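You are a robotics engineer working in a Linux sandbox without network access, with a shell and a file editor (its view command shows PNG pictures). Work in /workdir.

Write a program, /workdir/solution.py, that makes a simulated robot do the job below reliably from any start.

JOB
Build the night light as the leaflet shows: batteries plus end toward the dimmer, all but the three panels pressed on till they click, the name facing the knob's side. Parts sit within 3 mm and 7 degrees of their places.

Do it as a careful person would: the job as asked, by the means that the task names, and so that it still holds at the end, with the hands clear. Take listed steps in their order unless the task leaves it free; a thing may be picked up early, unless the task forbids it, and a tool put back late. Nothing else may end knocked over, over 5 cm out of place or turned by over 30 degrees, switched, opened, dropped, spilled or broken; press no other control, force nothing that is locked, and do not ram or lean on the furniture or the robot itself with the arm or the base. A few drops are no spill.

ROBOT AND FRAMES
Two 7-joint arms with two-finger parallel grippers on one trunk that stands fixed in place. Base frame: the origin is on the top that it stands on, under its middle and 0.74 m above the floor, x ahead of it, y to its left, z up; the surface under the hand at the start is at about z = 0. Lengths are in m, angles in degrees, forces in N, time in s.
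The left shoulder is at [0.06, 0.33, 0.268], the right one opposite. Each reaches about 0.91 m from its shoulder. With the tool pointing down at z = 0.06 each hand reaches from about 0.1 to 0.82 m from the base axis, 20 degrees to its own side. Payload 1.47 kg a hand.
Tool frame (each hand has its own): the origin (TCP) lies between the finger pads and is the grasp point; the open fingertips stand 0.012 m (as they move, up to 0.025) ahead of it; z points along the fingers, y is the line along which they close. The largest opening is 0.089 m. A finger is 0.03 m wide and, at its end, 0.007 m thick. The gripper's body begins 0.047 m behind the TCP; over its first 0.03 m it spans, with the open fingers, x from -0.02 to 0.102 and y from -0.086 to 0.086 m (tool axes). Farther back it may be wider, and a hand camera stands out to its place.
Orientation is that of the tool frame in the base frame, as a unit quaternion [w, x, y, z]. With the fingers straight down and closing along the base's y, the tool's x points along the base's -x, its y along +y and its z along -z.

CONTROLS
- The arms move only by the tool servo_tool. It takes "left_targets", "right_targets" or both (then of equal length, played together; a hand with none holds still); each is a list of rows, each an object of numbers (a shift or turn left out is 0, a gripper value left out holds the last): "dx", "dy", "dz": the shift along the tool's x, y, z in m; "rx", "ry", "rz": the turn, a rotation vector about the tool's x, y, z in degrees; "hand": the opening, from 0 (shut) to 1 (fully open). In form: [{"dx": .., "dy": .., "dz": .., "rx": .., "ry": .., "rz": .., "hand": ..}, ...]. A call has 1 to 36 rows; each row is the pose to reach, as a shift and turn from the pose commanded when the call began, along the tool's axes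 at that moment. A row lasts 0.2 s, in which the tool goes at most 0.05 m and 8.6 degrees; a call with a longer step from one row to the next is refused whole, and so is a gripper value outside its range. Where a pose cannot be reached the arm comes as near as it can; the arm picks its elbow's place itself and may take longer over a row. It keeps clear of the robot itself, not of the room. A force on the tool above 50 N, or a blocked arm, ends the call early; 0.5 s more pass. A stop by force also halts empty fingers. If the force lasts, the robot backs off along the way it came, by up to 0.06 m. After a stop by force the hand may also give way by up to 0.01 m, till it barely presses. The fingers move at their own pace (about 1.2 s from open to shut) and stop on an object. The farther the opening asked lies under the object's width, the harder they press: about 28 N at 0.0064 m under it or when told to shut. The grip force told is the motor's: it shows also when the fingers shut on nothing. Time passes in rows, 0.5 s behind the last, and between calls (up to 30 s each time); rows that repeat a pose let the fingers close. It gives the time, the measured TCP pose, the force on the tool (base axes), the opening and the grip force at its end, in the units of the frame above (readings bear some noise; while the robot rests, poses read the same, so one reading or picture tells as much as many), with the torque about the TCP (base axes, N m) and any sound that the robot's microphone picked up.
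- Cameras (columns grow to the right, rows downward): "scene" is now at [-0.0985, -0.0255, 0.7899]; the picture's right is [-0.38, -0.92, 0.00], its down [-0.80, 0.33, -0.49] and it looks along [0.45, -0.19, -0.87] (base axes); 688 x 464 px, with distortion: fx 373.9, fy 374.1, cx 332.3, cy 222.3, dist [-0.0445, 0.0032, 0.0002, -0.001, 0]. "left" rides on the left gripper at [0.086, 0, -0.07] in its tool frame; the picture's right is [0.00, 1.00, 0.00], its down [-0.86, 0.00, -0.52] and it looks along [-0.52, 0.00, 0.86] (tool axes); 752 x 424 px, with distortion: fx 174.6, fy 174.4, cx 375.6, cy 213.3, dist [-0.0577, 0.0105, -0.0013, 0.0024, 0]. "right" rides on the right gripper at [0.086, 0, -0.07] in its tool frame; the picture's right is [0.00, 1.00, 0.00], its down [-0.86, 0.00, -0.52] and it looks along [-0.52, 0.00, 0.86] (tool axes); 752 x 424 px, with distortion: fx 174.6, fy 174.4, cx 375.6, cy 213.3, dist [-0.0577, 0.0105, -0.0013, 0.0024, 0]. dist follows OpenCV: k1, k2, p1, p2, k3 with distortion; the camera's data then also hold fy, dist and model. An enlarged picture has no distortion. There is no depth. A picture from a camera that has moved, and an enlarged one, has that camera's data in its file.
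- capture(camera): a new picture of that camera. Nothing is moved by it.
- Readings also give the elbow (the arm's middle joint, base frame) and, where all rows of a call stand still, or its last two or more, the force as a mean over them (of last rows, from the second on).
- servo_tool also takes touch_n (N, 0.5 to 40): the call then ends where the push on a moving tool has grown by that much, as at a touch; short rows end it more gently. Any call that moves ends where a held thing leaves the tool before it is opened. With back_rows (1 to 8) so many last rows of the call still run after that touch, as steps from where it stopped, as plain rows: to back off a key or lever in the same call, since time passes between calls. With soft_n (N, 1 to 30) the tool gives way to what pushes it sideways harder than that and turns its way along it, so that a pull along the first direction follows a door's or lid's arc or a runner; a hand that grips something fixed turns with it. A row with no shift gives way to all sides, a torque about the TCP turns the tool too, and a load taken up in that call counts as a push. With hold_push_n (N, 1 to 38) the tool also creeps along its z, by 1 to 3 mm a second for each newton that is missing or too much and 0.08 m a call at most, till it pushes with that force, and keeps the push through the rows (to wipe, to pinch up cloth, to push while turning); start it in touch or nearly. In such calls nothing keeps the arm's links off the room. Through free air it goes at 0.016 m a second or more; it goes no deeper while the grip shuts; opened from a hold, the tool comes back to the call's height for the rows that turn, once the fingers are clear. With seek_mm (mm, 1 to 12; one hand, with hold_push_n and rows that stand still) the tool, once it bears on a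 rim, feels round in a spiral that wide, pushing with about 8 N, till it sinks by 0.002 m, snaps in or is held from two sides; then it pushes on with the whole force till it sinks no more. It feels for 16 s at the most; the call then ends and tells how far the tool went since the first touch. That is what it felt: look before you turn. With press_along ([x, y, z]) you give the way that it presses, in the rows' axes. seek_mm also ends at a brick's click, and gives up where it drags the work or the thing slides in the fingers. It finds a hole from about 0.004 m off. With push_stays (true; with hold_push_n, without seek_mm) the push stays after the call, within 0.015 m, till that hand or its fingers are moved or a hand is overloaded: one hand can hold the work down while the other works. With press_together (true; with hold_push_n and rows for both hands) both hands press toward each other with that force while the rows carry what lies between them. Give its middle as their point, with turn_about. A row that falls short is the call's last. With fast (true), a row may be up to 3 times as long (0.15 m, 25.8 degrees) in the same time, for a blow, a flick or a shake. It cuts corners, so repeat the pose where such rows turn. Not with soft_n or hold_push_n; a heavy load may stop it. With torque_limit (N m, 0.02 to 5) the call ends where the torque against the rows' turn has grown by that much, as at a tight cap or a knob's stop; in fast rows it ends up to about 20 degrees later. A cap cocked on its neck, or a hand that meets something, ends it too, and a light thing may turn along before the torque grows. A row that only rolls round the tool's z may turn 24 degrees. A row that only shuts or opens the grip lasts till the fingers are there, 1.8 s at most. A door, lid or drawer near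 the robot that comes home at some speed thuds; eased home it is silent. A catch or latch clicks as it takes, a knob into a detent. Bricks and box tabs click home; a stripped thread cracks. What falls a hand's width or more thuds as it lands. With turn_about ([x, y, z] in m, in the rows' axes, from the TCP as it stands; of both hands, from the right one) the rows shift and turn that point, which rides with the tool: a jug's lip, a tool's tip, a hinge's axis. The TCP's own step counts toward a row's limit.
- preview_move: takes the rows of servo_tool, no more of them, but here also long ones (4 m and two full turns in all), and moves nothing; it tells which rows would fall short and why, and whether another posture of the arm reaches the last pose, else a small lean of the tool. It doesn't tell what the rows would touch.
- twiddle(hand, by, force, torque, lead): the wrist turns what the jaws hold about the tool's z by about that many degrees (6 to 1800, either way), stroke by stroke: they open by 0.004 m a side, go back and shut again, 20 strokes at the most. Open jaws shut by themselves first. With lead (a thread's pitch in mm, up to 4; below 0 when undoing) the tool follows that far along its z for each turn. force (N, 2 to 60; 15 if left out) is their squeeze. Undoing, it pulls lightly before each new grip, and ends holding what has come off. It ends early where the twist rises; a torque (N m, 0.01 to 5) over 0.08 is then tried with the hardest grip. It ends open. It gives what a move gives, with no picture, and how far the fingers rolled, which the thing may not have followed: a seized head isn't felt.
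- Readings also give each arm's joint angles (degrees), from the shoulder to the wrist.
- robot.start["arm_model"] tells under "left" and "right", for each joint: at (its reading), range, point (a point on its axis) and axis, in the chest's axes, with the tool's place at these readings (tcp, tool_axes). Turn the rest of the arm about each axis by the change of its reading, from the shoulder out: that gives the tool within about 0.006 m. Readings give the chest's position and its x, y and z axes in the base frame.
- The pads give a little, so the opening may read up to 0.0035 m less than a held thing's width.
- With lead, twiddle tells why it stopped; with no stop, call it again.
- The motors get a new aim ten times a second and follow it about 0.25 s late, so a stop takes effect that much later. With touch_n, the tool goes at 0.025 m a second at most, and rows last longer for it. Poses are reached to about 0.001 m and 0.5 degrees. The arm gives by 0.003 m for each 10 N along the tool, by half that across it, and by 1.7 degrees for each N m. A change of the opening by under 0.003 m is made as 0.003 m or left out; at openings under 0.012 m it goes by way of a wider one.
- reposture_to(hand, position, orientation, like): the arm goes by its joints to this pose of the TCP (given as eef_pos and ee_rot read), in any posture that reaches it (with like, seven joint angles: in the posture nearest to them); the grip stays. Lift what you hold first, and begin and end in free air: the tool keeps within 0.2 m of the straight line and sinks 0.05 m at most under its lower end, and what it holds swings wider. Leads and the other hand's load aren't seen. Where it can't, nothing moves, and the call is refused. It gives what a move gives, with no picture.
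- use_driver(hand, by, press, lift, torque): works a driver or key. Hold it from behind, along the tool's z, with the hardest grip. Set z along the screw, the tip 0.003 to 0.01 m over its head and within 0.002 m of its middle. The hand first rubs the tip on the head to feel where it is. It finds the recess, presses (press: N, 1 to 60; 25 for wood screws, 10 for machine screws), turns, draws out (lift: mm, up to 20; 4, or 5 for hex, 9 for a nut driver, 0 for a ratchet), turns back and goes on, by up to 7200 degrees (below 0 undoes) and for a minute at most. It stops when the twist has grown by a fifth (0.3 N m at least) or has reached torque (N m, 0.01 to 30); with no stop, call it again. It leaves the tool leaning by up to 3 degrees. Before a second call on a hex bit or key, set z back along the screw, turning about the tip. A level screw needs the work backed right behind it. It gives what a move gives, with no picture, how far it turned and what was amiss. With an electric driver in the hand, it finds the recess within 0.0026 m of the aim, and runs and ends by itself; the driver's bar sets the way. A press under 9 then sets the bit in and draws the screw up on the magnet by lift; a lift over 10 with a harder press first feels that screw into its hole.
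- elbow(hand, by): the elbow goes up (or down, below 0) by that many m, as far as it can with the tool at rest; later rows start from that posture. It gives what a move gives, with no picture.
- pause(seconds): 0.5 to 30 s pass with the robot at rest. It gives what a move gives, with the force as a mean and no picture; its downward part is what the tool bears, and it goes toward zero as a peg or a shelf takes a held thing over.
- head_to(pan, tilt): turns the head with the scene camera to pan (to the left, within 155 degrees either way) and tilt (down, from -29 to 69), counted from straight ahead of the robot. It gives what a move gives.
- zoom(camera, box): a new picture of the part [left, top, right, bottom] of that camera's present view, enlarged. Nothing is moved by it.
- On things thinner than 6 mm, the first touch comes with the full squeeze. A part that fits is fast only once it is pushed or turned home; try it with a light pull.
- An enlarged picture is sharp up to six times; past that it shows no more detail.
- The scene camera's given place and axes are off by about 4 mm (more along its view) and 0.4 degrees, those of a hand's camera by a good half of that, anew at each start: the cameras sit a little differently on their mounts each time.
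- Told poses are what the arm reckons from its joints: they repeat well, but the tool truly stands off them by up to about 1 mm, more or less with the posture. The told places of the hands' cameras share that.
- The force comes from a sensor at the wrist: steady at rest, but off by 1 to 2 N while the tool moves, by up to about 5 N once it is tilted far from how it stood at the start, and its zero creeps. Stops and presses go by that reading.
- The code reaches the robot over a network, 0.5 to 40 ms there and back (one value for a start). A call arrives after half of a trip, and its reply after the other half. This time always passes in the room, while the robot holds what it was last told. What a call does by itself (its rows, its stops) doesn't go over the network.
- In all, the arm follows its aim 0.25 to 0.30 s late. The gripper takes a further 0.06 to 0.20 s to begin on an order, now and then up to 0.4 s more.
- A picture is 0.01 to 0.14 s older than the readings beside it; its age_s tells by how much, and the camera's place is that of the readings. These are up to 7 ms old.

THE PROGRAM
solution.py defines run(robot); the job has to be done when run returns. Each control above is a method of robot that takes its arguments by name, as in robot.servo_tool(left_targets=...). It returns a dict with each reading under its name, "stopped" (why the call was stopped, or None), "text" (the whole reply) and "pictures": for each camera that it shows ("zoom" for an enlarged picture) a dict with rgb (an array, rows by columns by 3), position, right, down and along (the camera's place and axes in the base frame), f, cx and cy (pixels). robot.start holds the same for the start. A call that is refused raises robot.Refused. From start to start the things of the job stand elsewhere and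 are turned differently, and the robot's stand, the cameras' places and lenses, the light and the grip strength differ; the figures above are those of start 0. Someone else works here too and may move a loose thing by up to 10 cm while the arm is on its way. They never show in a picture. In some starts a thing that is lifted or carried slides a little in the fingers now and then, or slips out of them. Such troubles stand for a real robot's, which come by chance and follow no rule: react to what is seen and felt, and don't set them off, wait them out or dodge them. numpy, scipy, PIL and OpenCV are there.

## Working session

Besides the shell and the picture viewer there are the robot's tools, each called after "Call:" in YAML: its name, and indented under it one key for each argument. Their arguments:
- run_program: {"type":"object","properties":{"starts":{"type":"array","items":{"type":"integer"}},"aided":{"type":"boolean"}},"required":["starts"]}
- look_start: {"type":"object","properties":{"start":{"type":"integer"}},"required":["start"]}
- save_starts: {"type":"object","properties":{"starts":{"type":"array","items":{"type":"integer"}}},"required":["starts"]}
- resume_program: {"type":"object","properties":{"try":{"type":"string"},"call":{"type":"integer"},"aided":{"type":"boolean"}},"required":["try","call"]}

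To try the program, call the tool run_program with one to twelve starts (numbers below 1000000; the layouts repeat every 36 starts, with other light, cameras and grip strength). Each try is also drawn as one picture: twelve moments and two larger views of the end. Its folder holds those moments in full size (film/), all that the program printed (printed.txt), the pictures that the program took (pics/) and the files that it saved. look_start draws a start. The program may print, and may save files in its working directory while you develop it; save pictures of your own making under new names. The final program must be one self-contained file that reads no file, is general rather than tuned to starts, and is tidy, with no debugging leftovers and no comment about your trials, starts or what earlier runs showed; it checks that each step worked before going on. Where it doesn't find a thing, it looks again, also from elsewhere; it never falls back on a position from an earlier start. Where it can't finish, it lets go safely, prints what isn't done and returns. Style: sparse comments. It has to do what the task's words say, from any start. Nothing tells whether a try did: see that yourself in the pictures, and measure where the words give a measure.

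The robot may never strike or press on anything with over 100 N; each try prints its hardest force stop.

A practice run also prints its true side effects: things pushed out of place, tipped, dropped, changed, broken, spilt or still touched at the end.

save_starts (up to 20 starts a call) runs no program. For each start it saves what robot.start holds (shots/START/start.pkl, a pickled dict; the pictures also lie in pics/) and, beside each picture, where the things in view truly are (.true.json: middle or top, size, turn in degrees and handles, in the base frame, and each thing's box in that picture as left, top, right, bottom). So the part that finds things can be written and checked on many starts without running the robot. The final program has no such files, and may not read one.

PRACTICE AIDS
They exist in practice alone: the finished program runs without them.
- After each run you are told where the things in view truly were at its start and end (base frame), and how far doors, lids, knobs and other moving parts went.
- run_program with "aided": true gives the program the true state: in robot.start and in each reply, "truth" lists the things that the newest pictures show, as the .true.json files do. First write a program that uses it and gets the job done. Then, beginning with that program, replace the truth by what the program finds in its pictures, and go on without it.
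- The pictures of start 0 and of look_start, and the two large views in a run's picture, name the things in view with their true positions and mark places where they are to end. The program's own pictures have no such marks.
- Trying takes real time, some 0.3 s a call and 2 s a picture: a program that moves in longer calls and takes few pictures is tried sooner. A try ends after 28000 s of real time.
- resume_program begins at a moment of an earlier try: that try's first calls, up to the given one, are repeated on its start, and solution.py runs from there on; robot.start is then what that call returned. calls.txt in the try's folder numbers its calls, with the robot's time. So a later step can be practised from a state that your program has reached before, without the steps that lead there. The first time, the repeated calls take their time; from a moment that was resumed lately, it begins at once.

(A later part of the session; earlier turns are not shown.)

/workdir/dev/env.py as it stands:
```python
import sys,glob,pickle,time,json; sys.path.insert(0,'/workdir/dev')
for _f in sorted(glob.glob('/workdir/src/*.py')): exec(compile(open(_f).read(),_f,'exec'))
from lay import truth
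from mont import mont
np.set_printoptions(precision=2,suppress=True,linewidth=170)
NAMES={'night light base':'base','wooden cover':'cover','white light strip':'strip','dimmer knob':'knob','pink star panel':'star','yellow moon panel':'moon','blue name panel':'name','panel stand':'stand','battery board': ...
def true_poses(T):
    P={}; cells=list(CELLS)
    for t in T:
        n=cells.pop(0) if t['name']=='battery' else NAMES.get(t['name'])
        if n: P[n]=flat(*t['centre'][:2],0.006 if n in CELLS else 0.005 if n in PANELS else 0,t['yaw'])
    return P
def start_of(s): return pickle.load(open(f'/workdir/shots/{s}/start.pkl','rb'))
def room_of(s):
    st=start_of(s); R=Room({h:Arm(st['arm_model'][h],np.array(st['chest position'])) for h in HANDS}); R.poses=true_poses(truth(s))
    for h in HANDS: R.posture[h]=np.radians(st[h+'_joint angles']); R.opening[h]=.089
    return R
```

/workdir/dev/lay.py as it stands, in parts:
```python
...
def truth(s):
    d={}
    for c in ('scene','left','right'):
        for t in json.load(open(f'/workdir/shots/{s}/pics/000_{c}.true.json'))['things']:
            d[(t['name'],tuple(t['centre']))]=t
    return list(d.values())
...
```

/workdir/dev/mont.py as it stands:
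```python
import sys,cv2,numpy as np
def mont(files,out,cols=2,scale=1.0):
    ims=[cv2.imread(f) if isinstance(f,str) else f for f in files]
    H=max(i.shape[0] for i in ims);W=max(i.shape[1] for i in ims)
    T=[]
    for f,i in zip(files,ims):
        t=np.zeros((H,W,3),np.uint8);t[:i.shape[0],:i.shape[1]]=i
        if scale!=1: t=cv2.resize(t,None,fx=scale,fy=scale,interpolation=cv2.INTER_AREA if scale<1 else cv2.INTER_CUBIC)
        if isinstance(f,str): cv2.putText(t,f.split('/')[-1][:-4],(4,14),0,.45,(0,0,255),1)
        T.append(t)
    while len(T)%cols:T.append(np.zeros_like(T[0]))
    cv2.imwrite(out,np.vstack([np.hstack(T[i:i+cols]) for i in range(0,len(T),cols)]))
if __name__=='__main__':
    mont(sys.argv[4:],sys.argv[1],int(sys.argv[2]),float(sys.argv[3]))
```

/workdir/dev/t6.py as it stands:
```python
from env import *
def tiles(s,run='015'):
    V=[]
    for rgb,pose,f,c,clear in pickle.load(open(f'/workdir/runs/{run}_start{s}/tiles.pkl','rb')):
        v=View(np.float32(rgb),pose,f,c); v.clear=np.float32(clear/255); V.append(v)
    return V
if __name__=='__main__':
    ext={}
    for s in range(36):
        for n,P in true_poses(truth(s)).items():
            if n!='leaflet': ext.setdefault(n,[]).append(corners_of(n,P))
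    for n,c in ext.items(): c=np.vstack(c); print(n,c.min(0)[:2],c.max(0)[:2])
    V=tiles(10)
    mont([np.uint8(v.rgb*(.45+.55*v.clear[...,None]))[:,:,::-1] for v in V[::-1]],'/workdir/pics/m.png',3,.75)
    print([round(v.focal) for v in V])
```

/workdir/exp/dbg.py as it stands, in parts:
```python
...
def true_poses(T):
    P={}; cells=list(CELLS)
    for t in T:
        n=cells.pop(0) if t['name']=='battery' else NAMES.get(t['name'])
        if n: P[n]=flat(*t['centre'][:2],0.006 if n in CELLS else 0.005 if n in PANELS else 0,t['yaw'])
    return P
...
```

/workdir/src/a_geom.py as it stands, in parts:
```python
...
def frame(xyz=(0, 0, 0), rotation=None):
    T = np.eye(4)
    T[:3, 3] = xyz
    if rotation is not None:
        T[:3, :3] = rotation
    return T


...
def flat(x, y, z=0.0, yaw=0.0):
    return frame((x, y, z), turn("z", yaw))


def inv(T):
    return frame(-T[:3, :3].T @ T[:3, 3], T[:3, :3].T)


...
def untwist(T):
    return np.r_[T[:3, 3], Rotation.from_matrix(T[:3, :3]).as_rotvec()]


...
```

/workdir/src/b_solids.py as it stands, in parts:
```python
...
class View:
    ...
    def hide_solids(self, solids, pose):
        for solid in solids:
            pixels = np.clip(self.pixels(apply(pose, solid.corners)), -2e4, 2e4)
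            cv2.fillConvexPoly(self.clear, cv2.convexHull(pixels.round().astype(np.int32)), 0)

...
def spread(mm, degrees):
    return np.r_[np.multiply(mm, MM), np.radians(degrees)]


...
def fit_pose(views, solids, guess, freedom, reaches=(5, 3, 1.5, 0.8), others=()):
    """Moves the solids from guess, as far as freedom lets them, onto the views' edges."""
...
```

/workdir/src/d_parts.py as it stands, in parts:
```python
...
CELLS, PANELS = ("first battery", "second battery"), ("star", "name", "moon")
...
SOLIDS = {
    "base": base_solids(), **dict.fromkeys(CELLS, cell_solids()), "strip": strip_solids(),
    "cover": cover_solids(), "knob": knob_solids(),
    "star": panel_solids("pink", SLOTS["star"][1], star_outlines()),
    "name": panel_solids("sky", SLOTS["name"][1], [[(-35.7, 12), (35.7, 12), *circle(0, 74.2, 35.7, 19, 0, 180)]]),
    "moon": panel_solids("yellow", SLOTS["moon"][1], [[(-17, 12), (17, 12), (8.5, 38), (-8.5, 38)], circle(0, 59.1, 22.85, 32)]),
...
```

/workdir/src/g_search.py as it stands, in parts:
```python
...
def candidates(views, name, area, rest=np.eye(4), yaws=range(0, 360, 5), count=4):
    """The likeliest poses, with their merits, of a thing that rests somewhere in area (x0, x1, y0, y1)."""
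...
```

View /workdir/pics/m.png

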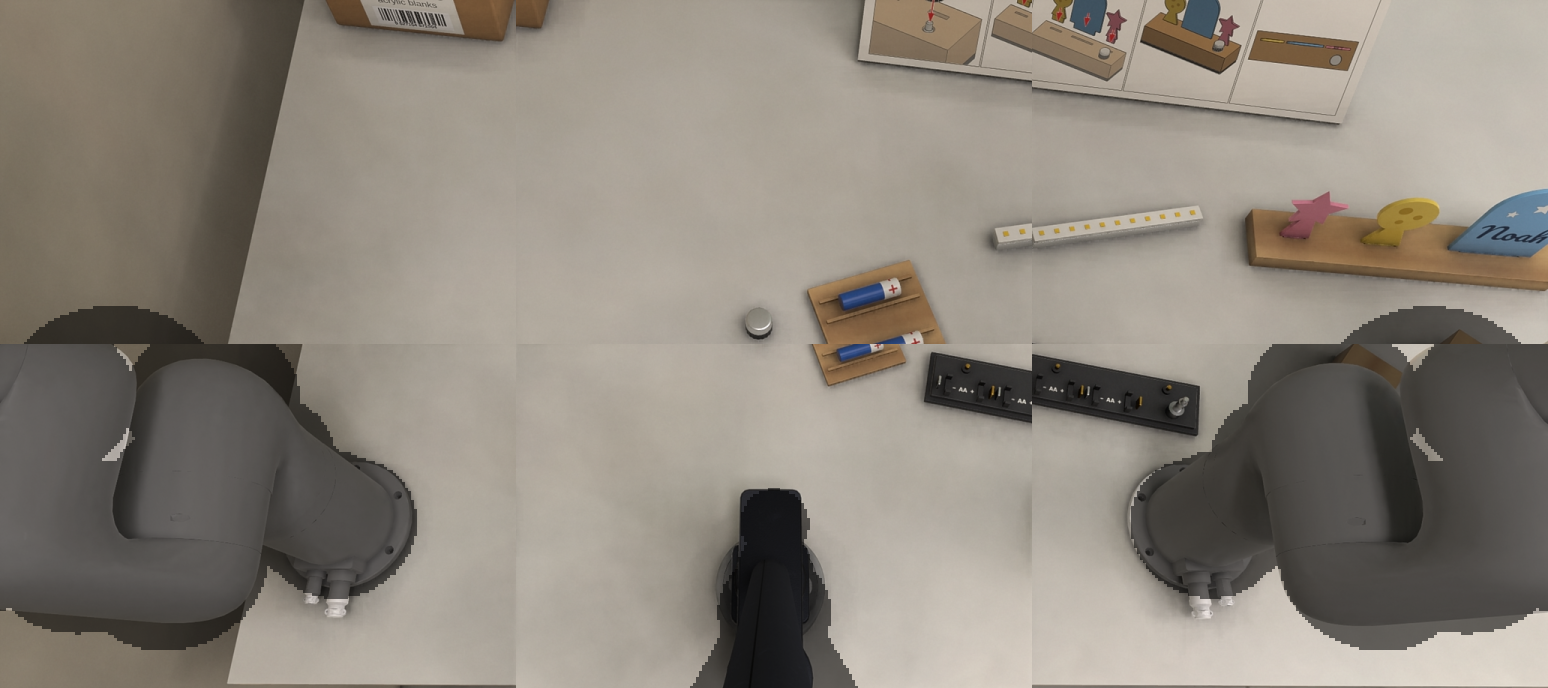

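```bash
cd /workdir && cat > dev/t7.py <<'EOF'
from t6 import *
REST={n:frame((0,0,.006 if n in CELLS else .005 if n in PANELS else 0)) for n in SOLIDS}
for s in range(12):
    V=tiles(s); T=true_poses(truth(s))
    for v in V: v.hide_solids(SOLIDS['leaflet'],T['leaflet'])
    print('== start',s)
    for n in sys.argv[1:]:
        n={'cell':CELLS[0]}.get(n,n); t0=time.time(); line=f'{n[:5]:5s}'
        C=candidates(V,n,(-.08,.64,-.7,.62),REST[n],count=3+(n in CELLS)); t1=time.time()-t0
        for m,g in C:
            if m<.15: continue
            F=[fit_pose(V,SOLIDS[n],g@flat(0,0,0,f),spread((6,6,4),(.3,.3,8)),(8,5,3,1.5,1)) for f in (0,180)]
            F.sort(key=lambda f:-f.score); f=F[0]
            ds=[untwist(inv(T[k])@f.pose) for k in (CELLS if n in CELLS else [n])]; d=min(ds,key=lambda d:np.linalg.norm(d[:2]))
            ok=np.linalg.norm(d[:2])<.02
            line+=f' | {"*" if ok else " "}m{m:.2f} s{f.score:.2f}/{F[1].score:.2f} n{f.count}'+(f' e{d[0]*1e3:.0f},{d[1]*1e3:.0f},{d[2]*1e3:.0f},{np.degrees(d[5]):.0f}' if ok else '')
        print(line,f'({t1:.1f},{time.time()-t0:.1f})',flush=True)
EOF
cd dev && python3 t7.py base cover cell strip knob star moon name stand board | sort -s -k1,1 | grep -v ==
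```

```text
base  | *m0.93 s0.95/0.70 n358 e-0,8,-5,-1 | *m0.58 s0.53/0.51 n190 e16,8,-6,180 |  m0.57 s0.52/0.49 n171 (0.7,1.1)
base  | *m0.92 s0.97/0.67 n300 e3,2,-11,0 |  m0.60 s0.49/0.47 n156 |  m0.59 s0.49/0.46 n160 (0.6,1.0)
base  | *m0.97 s0.94/0.62 n378 e-4,-3,-2,-0 |  m0.65 s0.50/0.46 n204 | *m0.64 s0.56/0.51 n218 e14,-4,-4,-0 (0.6,1.1)
base  | *m0.95 s0.99/0.65 n244 e1,3,3,0 |  m0.62 s0.51/0.50 n126 | *m0.60 s0.58/0.50 n142 e-17,3,3,0 (0.6,1.0)
base  | *m0.92 s0.97/0.61 n283 e-4,-8,-2,0 |  m0.61 s0.56/0.45 n175 |  m0.61 s0.54/0.48 n152 (0.6,1.0)
base  | *m0.96 s0.99/0.67 n238 e-1,-1,5,-0 |  m0.61 s0.53/0.46 n125 |  m0.59 s0.46/0.43 n112 (0.7,1.1)
base  | *m0.94 s0.97/0.69 n293 e5,-8,2,1 | *m0.67 s0.55/0.46 n165 e-14,-10,5,0 |  m0.64 s0.54/0.51 n158 (0.7,1.1)
base  | *m0.92 s0.96/0.67 n359 e3,11,2,1 |  m0.66 s0.51/0.48 n190 |  m0.61 s0.55/0.49 n208 (0.7,1.1)
base  | *m0.93 s0.96/0.68 n247 e-2,0,1,1 |  m0.67 s0.51/0.49 n123 |  m0.63 s0.52/0.51 n130 (0.7,1.0)
base  | *m0.92 s0.97/0.70 n257 e1,-4,-8,-0 | *m0.64 s0.60/0.50 n153 e-18,-4,-9,-1 |  m0.61 s0.54/0.52 n137 (0.7,1.0)
base  | *m0.89 s0.95/0.65 n350 e-4,5,-1,0 |  m0.62 s0.50/0.49 n189 | *m0.62 s0.54/0.48 n202 e15,5,-0,0 (0.6,1.0)
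base  | *m0.93 s0.93/0.69 n313 e0,-7,-2,-1 | *m0.65 s0.59/0.55 n199 e-18,-7,-1,-1 |  m0.61 s0.55/0.55 n183 (0.7,1.1)
board |  m0.84 s0.43/0.43 n40 | *m0.81 s0.99/0.99 n98 e-3,9,-5,179 |  m0.54 s0.52/0.52 n50 (0.5,0.6)
board | *m0.77 s1.00/1.00 n96 e4,-1,-11,180 |  m0.53 s0.50/0.50 n48 |  m0.47 s0.26/0.26 n25 (0.5,0.6)
board | *m0.80 s1.00/1.00 n96 e3,4,-5,180 |  m0.67 s0.41/0.41 n39 |  m0.66 s0.41/0.41 n47 (0.5,0.6)
board | *m0.78 s1.00/1.00 n85 e1,-4,1,0 |  m0.70 s0.37/0.37 n39 |  m0.70 s0.42/0.42 n40 (0.6,0.6)
board | *m0.80 s1.00/1.00 n97 e-7,7,-2,180 |  m0.56 s0.12/0.12 n14 |  m0.54 s0.52/0.52 n50 (0.6,0.7)
board | *m0.81 s1.00/1.00 n127 e-0,2,3,-0 |  m0.70 s0.65/0.65 n47 |  m0.68 s0.45/0.45 n43 (0.6,0.7)
board | *m0.81 s1.00/1.00 n97 e7,-5,0,180 |  m0.54 s0.48/0.48 n47 |  m0.49 s0.15/0.15 n11 (0.5,0.7)
board | *m0.75 s0.89/0.89 n83 e-1,11,0,180 |  m0.69 s0.69/0.69 n47 |  m0.59 s0.25/0.25 n19 (0.6,0.6)
board | *m0.80 s1.00/1.00 n96 e1,-5,1,-179 |  m0.56 s0.03/0.03 n3 |  m0.56 s0.40/0.40 n63 (0.6,0.7)
board | *m0.80 s1.00/1.00 n96 e3,2,-8,180 |  m0.69 s0.38/0.38 n66 |  m0.67 s0.34/0.34 n44 (0.5,0.6)
board | *m0.81 s1.00/1.00 n96 e-1,9,-5,-180 | *m0.54 s0.51/0.51 n49 e-1,-20,-4,-180 |  m0.49 s0.43/0.43 n43 (0.5,0.6)
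board | *m0.82 s1.00/1.00 n96 e-1,-5,-4,179 |  m0.55 s0.51/0.51 n49 |  m0.51 s0.21/0.21 n20 (0.6,0.6)
cover |  m0.67 s0.13/0.12 n46 |  m0.60 s0.11/0.10 n39 |  m0.60 s0.11/0.10 n40 (0.5,0.7)
cover |  m0.68 s0.10/0.09 n37 |  m0.58 s0.10/0.05 n35 |  m0.57 s0.09/0.07 n33 (0.5,0.6)
cover | *m0.99 s1.00/0.58 n389 e6,0,-6,-0 |  m0.68 s0.12/0.11 n44 |  m0.65 s0.44/0.31 n159 (0.5,0.6)
cover | *m0.85 s0.86/0.42 n327 e-3,-4,2,-0 |  m0.59 s0.20/0.02 n86 |  m0.53 s0.32/0.21 n122 (0.5,0.7)
cover | *m0.88 s0.92/0.43 n339 e-1,7,-3,-0 |  m0.71 s0.20/0.08 n71 |  m0.69 s0.32/0.25 n130 (0.5,0.7)
cover | *m0.99 s1.00/0.56 n485 e0,1,3,0 |  m0.67 s0.12/0.08 n51 |  m0.67 s0.41/0.31 n176 (0.6,0.8)
cover |  m0.71 s0.10/0.09 n38 |  m0.60 s0.13/0.12 n46 |  m0.57 s0.09/0.09 n34 (0.5,0.7)
cover |  m0.68 s0.13/0.10 n53 |  m0.62 s0.13/0.09 n49 |  m0.60 s0.11/0.11 n48 (0.5,0.7)
cover | *m0.97 s0.96/0.51 n472 e-2,-3,3,1 |  m0.69 s0.18/0.13 n70 |  m0.63 s0.19/0.11 n77 (0.5,0.7)
cover | *m0.97 s0.97/0.49 n556 e-4,-2,-9,-0 |  m0.66 s0.12/0.11 n45 |  m0.66 s0.53/0.38 n284 (0.5,0.8)
cover |  m0.68 s0.13/0.12 n47 |  m0.62 s0.05/0.05 n20 |  m0.60 s0.08/0.07 n27 (0.5,0.7)
cover |  m0.68 s0.12/0.08 n45 |  m0.63 s0.13/0.11 n47 |  m0.62 s0.17/0.10 n68 (0.5,0.7)
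first | *m0.84 s0.97/0.22 n56 e-17,5,0,180 | *m0.80 s0.98/0.20 n57 e-18,6,-0,179 | *m0.53 s0.97/0.20 n56 e-2,7,-3,-1 | *m0.51 s0.22/0.16 n13 e15,2,2,-9 (0.2,0.3)
first | *m0.98 s0.95/0.29 n56 e5,-4,-3,-0 | *m0.97 s0.95/0.23 n57 e-10,-4,-4,-180 | *m0.62 s0.39/0.12 n24 e13,-5,-2,1 |  m0.60 s0.28/0.22 n16 (0.2,0.3)
first | *m0.97 s0.98/0.28 n56 e3,3,-1,-1 | *m0.97 s0.98/0.31 n55 e3,4,-2,-0 |  m0.60 s0.36/0.20 n21 |  m0.60 s0.33/0.23 n19 (0.2,0.3)
first | *m0.86 s0.98/0.35 n56 e-13,-5,2,-180 | *m0.84 s0.98/0.36 n56 e-13,-4,2,-180 | *m0.51 s0.53/0.16 n31 e11,-3,0,0 | *m0.49 s0.47/0.12 n28 e11,-4,-0,-1 (0.2,0.3)
first |  m0.97 s0.72/0.21 n43 |  m0.95 s0.69/0.22 n44 | *m0.64 s1.00/0.22 n57 e-7,5,-0,-0 | *m0.60 s0.95/0.23 n60 e-7,5,-1,-0 (0.2,0.3)
first | *m0.96 s0.83/0.25 n50 e-15,3,-3,180 | *m0.96 s1.00/0.38 n57 e-0,3,1,-0 | *m0.63 s0.88/0.18 n51 e-16,5,-4,180 | *m0.62 s1.00/0.31 n57 e-0,2,2,-0 (0.2,0.3)
first | *m0.86 s1.00/0.32 n58 e-8,-5,1,180 | *m0.83 s0.97/0.29 n58 e-7,-6,2,180 | *m0.57 s1.00/0.41 n60 e7,-4,-0,0 | *m0.54 s0.48/0.09 n28 e16,-4,-1,0 (0.2,0.3)
first | *m0.96 s0.98/0.32 n58 e-16,12,-1,180 | *m0.95 s1.00/0.33 n58 e-16,11,-1,180 | *m0.63 s0.49/0.14 n29 e7,12,-1,0 | *m0.62 s0.98/0.33 n56 e-2,11,1,-0 (0.2,0.3)
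first | *m0.94 s0.97/0.32 n56 e-14,-4,-3,-179 | *m0.93 s0.98/0.35 n58 e-14,-4,-3,-179 | *m0.61 s1.00/0.27 n57 e1,-5,1,1 | *m0.59 s0.47/0.28 n28 e9,-5,0,-0 (0.2,0.3)
first | *m0.97 s0.98/0.28 n55 e3,1,-2,-0 | *m0.97 s0.76/0.30 n44 e-12,-0,-1,180 | *m0.65 s0.96/0.29 n55 e3,0,-2,-0 | *m0.64 s0.70/0.19 n42 e-12,1,-4,-180 (0.2,0.3)
first | *m0.97 s0.93/0.29 n54 e-1,7,-1,0 | *m0.97 s0.78/0.28 n50 e-1,8,-2,-0 | *m0.63 s0.95/0.21 n53 e-16,6,2,180 | *m0.60 s0.94/0.32 n58 e-16,6,2,179 (0.2,0.3)
first | *m0.93 s1.00/0.28 n57 e-15,-8,2,179 | *m0.92 s0.95/0.30 n56 e0,-5,-4,-1 | *m0.59 s0.41/0.09 n24 e11,-8,1,-2 |  m0.57 s0.40/0.11 n23 (0.2,0.3)
knob  |  m0.72 s0.14/0.14 n2 |  m0.69 s0.00/0.00 n0 | *m0.60 s0.92/0.92 n22 e5,-2,1,54 (0.2,0.3)
knob  |  m0.65 s0.12/0.12 n3 |  m0.61 s0.05/0.05 n1 |  m0.57 s0.14/0.14 n3 (0.2,0.3)
knob  | *m0.63 s1.00/1.00 n22 e5,-2,1,90 |  m0.57 s0.26/0.26 n6 |  m0.57 s0.00/0.00 n0 (0.2,0.2)
knob  |  m0.72 s0.25/0.25 n5 |  m0.63 s0.42/0.42 n5 |  m0.61 s0.21/0.21 n5 (0.2,0.3)
knob  |  m0.74 s0.11/0.11 n1 |  m0.68 s0.00/0.00 n0 |  m0.58 s0.33/0.33 n7 (0.2,0.3)
knob  |  m0.56 s0.39/0.39 n9 |  m0.56 s0.29/0.29 n7 |  m0.56 s0.23/0.23 n5 (0.2,0.3)
knob  |  m0.65 s0.28/0.28 n7 |  m0.60 s0.10/0.10 n2 |  m0.60 s0.26/0.26 n10 (0.2,0.3)
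knob  |  m0.71 s0.00/0.00 n0 |  m0.69 s0.41/0.41 n7 |  m0.69 s0.00/0.00 n0 (0.2,0.3)
knob  | *m0.58 s0.98/0.98 n43 e-6,3,1,-10 |  m0.58 s0.27/0.27 n6 |  m0.57 s0.33/0.33 n9 (0.2,0.3)
knob  |  m0.63 s0.27/0.27 n6 | *m0.59 s1.00/1.00 n23 e-4,-4,1,6 |  m0.58 s0.23/0.23 n5 (0.2,0.3)
knob  |  m0.72 s0.00/0.00 n0 |  m0.69 s0.00/0.00 n0 |  m0.60 s0.55/0.55 n12 (0.2,0.2)
knob  |  m0.64 s0.32/0.32 n8 |  m0.60 s0.22/0.22 n5 |  m0.60 s0.19/0.19 n4 (0.2,0.3)
moon  | *m1.00 s0.68/0.68 n66 e-5,3,-3,-179 |  m0.57 s0.10/0.10 n10 |  m0.56 s0.19/0.19 n18 (0.6,0.6)
moon  | *m0.99 s0.67/0.67 n64 e-5,-8,-1,-179 | *m0.64 s0.21/0.21 n20 e14,9,-0,-102 |  m0.54 s0.17/0.17 n16 (0.6,0.7)
moon  | *m0.99 s0.67/0.67 n65 e4,4,-4,-179 | *m0.55 s0.24/0.24 n23 e-8,-15,0,113 |  m0.49 s0.04/0.04 n4 (0.6,0.6)
moon  | *m0.99 s0.76/0.76 n129 e4,-3,-1,-180 |  m0.69 s0.24/0.24 n44 |  m0.60 s0.22/0.21 n36 (0.6,0.7)
moon  | *m0.99 s0.65/0.65 n65 e-5,6,-4,-179 |  m0.62 s0.23/0.23 n22 |  m0.52 s0.14/0.14 n12 (0.6,0.7)
moon  | *m0.99 s0.68/0.68 n98 e2,5,-1,-180 | *m0.57 s0.22/0.22 n38 e-9,-11,1,114 |  m0.43 s0.25/0.25 n31 (0.6,0.7)
moon  | *m1.00 s0.73/0.73 n71 e7,-4,-2,-180 |  m0.64 s0.18/0.18 n17 |  m0.55 s0.21/0.21 n20 (0.6,0.7)
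moon  | *m0.96 s0.62/0.62 n45 e-1,14,-1,-179 | *m0.51 s0.22/0.22 n18 e-15,-3,1,-77 |  m0.49 s0.23/0.23 n11 (0.6,0.6)
moon  | *m1.00 s0.70/0.70 n68 e0,1,-1,-179 |  m0.61 s0.23/0.23 n22 |  m0.47 s0.07/0.07 n7 (0.6,0.7)
moon  | *m1.00 s0.73/0.73 n71 e3,-1,-4,-179 |  m0.53 s0.01/0.01 n1 |  m0.48 s0.21/0.21 n20 (0.5,0.6)
moon  | *m1.00 s0.73/0.73 n70 e-4,5,-2,-180 |  m0.63 s0.19/0.19 n18 |  m0.61 s0.16/0.16 n16 (0.6,0.7)
moon  | *m1.00 s0.64/0.64 n63 e2,-7,-3,-180 |  m0.57 s0.20/0.20 n19 | *m0.53 s0.04/0.04 n4 e15,9,-0,100 (0.6,0.7)
name  | *m0.99 s0.31/0.31 n38 e-3,10,-5,-172 | *m0.94 s0.33/0.33 n41 e-9,5,3,171 |  m0.73 s0.15/0.15 n18 (0.6,0.7)
name  | *m0.98 s0.68/0.68 n67 e4,-2,-2,180 | *m0.94 s0.25/0.25 n31 e-16,-4,2,159 |  m0.69 s0.19/0.19 n23 (0.6,0.7)
name  | *m0.98 s0.78/0.78 n96 e5,5,-4,180 |  m0.88 s0.14/0.14 n17 |  m0.70 s0.20/0.20 n24 (0.6,0.6)
name  | *m0.90 s0.36/0.36 n33 e-8,-0,2,170 | *m0.67 s0.19/0.19 n14 e14,5,2,46 |  m0.54 s0.14/0.14 n19 (0.6,0.7)
name  | *m0.99 s0.77/0.77 n96 e-5,5,-3,180 |  m0.87 s0.20/0.20 n24 |  m0.69 s0.24/0.24 n30 (0.6,0.7)
name  | *m0.98 s0.78/0.78 n96 e2,4,0,179 | *m0.82 s0.15/0.15 n18 e-19,-3,-1,-143 |  m0.74 s0.15/0.15 n18 (0.6,0.7)
name  | *m0.97 s0.77/0.77 n92 e10,-4,-4,179 | *m0.92 s0.23/0.23 n29 e-6,-3,1,156 |  m0.73 s0.19/0.19 n23 (0.6,0.7)
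name  |  m0.87 s0.16/0.16 n16 | *m0.73 s0.38/0.37 n40 e-11,1,2,-178 |  m0.62 s0.23/0.23 n23 (0.6,0.7)
name  | *m0.98 s0.78/0.78 n96 e1,1,-0,180 | *m0.86 s0.25/0.25 n31 e-4,2,4,167 |  m0.75 s0.28/0.28 n33 (0.6,0.7)
name  | *m0.99 s0.78/0.78 n96 e4,0,-6,-180 | *m0.87 s0.31/0.31 n38 e-2,-2,4,170 |  m0.71 s0.18/0.18 n21 (0.6,0.6)
name  | *m0.98 s0.67/0.67 n56 e-6,2,2,180 |  m0.71 s0.18/0.18 n21 | *m0.68 s0.63/0.63 n49 e3,10,0,179 (0.6,0.7)
name  | *m0.99 s0.78/0.78 n96 e2,-7,-3,180 |  m0.87 s0.18/0.18 n22 |  m0.72 s0.21/0.21 n25 (0.6,0.7)
stand | *m0.77 s0.70/0.70 n114 e-3,7,-5,-0 |  m0.61 s0.54/0.54 n88 |  m0.56 s0.50/0.50 n81 (0.6,0.7)
stand | *m0.74 s0.67/0.67 n109 e2,-3,-10,180 |  m0.59 s0.52/0.52 n84 |  m0.56 s0.49/0.49 n80 (0.6,0.7)
stand | *m0.77 s0.72/0.72 n117 e4,4,-3,-180 |  m0.59 s0.06/0.06 n11 |  m0.58 s0.07/0.07 n12 (0.6,0.7)
stand | *m0.71 s0.81/0.81 n154 e2,-3,3,180 |  m0.58 s0.66/0.66 n126 |  m0.54 s0.41/0.41 n63 (0.6,0.8)
stand |  m0.77 s0.42/0.42 n65 |  m0.76 s0.36/0.36 n67 | *m0.76 s0.74/0.74 n120 e-5,5,-3,180 (0.7,0.8)
stand | *m0.77 s0.72/0.72 n129 e2,4,1,-0 |  m0.61 s0.27/0.27 n22 |  m0.60 s0.54/0.54 n97 (0.7,0.8)
stand | *m0.74 s0.70/0.70 n113 e5,-7,2,180 | *m0.60 s0.54/0.54 n87 e-16,-7,1,180 |  m0.56 s0.51/0.51 n83 (0.7,0.8)
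stand | *m0.80 s0.67/0.67 n122 e-2,13,1,-179 |  m0.62 s0.50/0.50 n95 |  m0.58 s0.48/0.48 n85 (0.6,0.7)
stand | *m0.78 s0.67/0.67 n121 e-0,-1,3,0 |  m0.75 s0.54/0.54 n108 |  m0.75 s0.35/0.35 n84 (0.7,0.8)
stand | *m0.81 s0.70/0.70 n114 e4,1,-6,-180 |  m0.63 s0.12/0.12 n15 |  m0.63 s0.11/0.11 n12 (0.6,0.7)
stand | *m0.77 s0.68/0.68 n101 e-3,5,-3,179 |  m0.61 s0.55/0.55 n89 |  m0.56 s0.52/0.52 n85 (0.6,0.7)
stand | *m0.80 s0.70/0.70 n113 e2,-6,-3,180 |  m0.59 s0.48/0.48 n88 |  m0.55 s0.48/0.48 n77 (0.6,0.7)
star  | *m1.00 s0.47/0.47 n45 e-5,3,-1,-180 |  m0.49 s0.10/0.10 n9 |  m0.47 s0.04/0.04 n4 (0.5,0.6)
star  | *m0.98 s0.32/0.32 n29 e-3,-8,-1,180 | *m0.56 s0.11/0.11 n10 e4,-4,-6,172 |  m0.41 s0.08/0.08 n7 (0.5,0.7)
star  | *m1.00 s0.49/0.49 n49 e3,2,-0,-180 | *m0.46 s0.04/0.04 n4 e-3,-18,1,115 |  m0.41 s0.10/0.10 n9 (0.5,0.6)
star  | *m0.95 s0.15/0.15 n13 e12,0,3,-180 | *m0.65 s0.01/0.01 n1 e-19,-5,1,48 | *m0.54 s0.04/0.04 n4 e14,-1,-5,77 (0.5,0.6)
star  | *m1.00 s0.51/0.51 n50 e-6,3,-0,180 |  m0.54 s0.04/0.04 n4 |  m0.52 s0.17/0.15 n9 (0.5,0.7)
star  | *m1.00 s0.45/0.45 n44 e1,4,1,180 | *m0.52 s0.04/0.04 n4 e-3,-14,1,122 | *m0.42 s0.08/0.08 n7 e1,19,-3,122 (0.5,0.7)
star  | *m0.99 s0.36/0.36 n33 e6,-6,-0,-180 |  m0.52 s0.08/0.08 n7 |  m0.49 s0.12/0.12 n11 (0.6,0.7)
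star  | *m0.99 s0.24/0.24 n18 e-2,13,0,-180 |  m0.39 s0.10/0.10 n4 | *m0.37 s0.01/0.01 n1 e-12,-12,-0,-157 (0.5,0.6)
star  | *m1.00 s0.47/0.47 n47 e-0,-1,0,-180 |  m0.56 s0.03/0.03 n3 | *m0.45 s0.06/0.06 n5 e3,15,-3,104 (0.5,0.6)
star  | *m0.99 s0.45/0.45 n44 e2,-2,-2,-180 |  m0.41 s0.05/0.05 n4 |  m0.39 s0.00/0.00 n0 (0.5,0.6)
star  | *m1.00 s0.44/0.44 n42 e-4,5,-1,180 |  m0.49 s0.08/0.08 n8 |  m0.47 s0.07/0.07 n6 (0.5,0.6)
star  | *m1.00 s0.48/0.48 n48 e2,-8,-0,180 | *m0.46 s0.11/0.10 n10 e3,13,-1,105 |  m0.45 s0.05/0.05 n5 (0.5,0.7)
strip | *m0.91 s1.00/1.00 n132 e6,-5,-2,-0 |  m0.64 s0.25/0.25 n33 |  m0.64 s0.82/0.82 n108 (0.2,0.4)
strip | *m0.88 s1.00/1.00 n132 e5,4,-7,-180 |  m0.63 s0.82/0.82 n108 |  m0.62 s0.82/0.82 n108 (0.2,0.4)
strip | *m0.86 s1.00/1.00 n132 e3,-4,-2,180 |  m0.64 s0.82/0.82 n108 |  m0.63 s0.82/0.82 n108 (0.2,0.4)
strip | *m0.88 s1.00/1.00 n216 e4,-2,4,-180 |  m0.62 s0.88/0.88 n168 |  m0.61 s0.89/0.89 n192 (0.2,0.4)
strip | *m0.90 s1.00/1.00 n132 e-2,8,2,179 |  m0.62 s0.82/0.82 n108 |  m0.62 s0.69/0.69 n108 (0.2,0.4)
strip | *m0.89 s0.99/0.99 n188 e-1,-0,5,0 |  m0.64 s0.87/0.87 n164 |  m0.64 s0.87/0.87 n164 (0.2,0.5)
strip | *m0.87 s0.98/0.98 n200 e-8,4,2,0 |  m0.63 s0.86/0.86 n161 |  m0.62 s0.87/0.87 n176 (0.2,0.5)
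strip | *m0.86 s1.00/1.00 n132 e2,10,3,180 |  m0.65 s0.82/0.82 n108 |  m0.64 s0.82/0.82 n108 (0.2,0.4)
strip | *m0.90 s1.00/1.00 n132 e5,3,3,0 |  m0.63 s0.25/0.25 n33 |  m0.63 s0.82/0.82 n108 (0.2,0.4)
strip | *m0.91 s1.00/1.00 n252 e1,4,-5,-180 |  m0.61 s0.25/0.25 n33 |  m0.61 s0.89/0.89 n204 (0.2,0.4)
strip | *m0.89 s1.00/1.00 n156 e2,-6,-1,-0 |  m0.63 s0.85/0.85 n132 |  m0.63 s0.82/0.82 n108 (0.2,0.4)
strip | *m0.93 s1.00/1.00 n132 e1,-7,-1,180 |  m0.65 s0.75/0.75 n108 |  m0.64 s0.82/0.82 n108 (0.2,0.4)
```

```bash
cd /workdir && ls runs/006_start27/*.png | xargs -n1 basename | tr '\n' ' '; python3 dev/mont.py pics/m.png 3 0.62 $(ls runs/006_start27/*{blue,pink,yell,knob,stand}*.png | head -15)
```

```text
base0.png base0_0.png base0_1.png base0_2.png base1.png base10.png base2.png base3.png base4.png base5.png base5_0.png base5_1.png base5_2.png base6.png base6_0.png base6_1.png base6_2.png base7.png base7_0.png base7_1.png base7_2.png base8.png base9.png bat0.png bat1.png bat2.png bat3.png blue1.png blue2.png blue3.png cover0.png cover1.png cover2.png cover3.png film.png knob0.png knob1.png knob2.png pink1.png pink2.png pink3.png stand0.png stand1.png stand2.png stand3.png strip0.png strip1.png strip2.png strip3.png yell1.png yell2.png yell3.png 
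```

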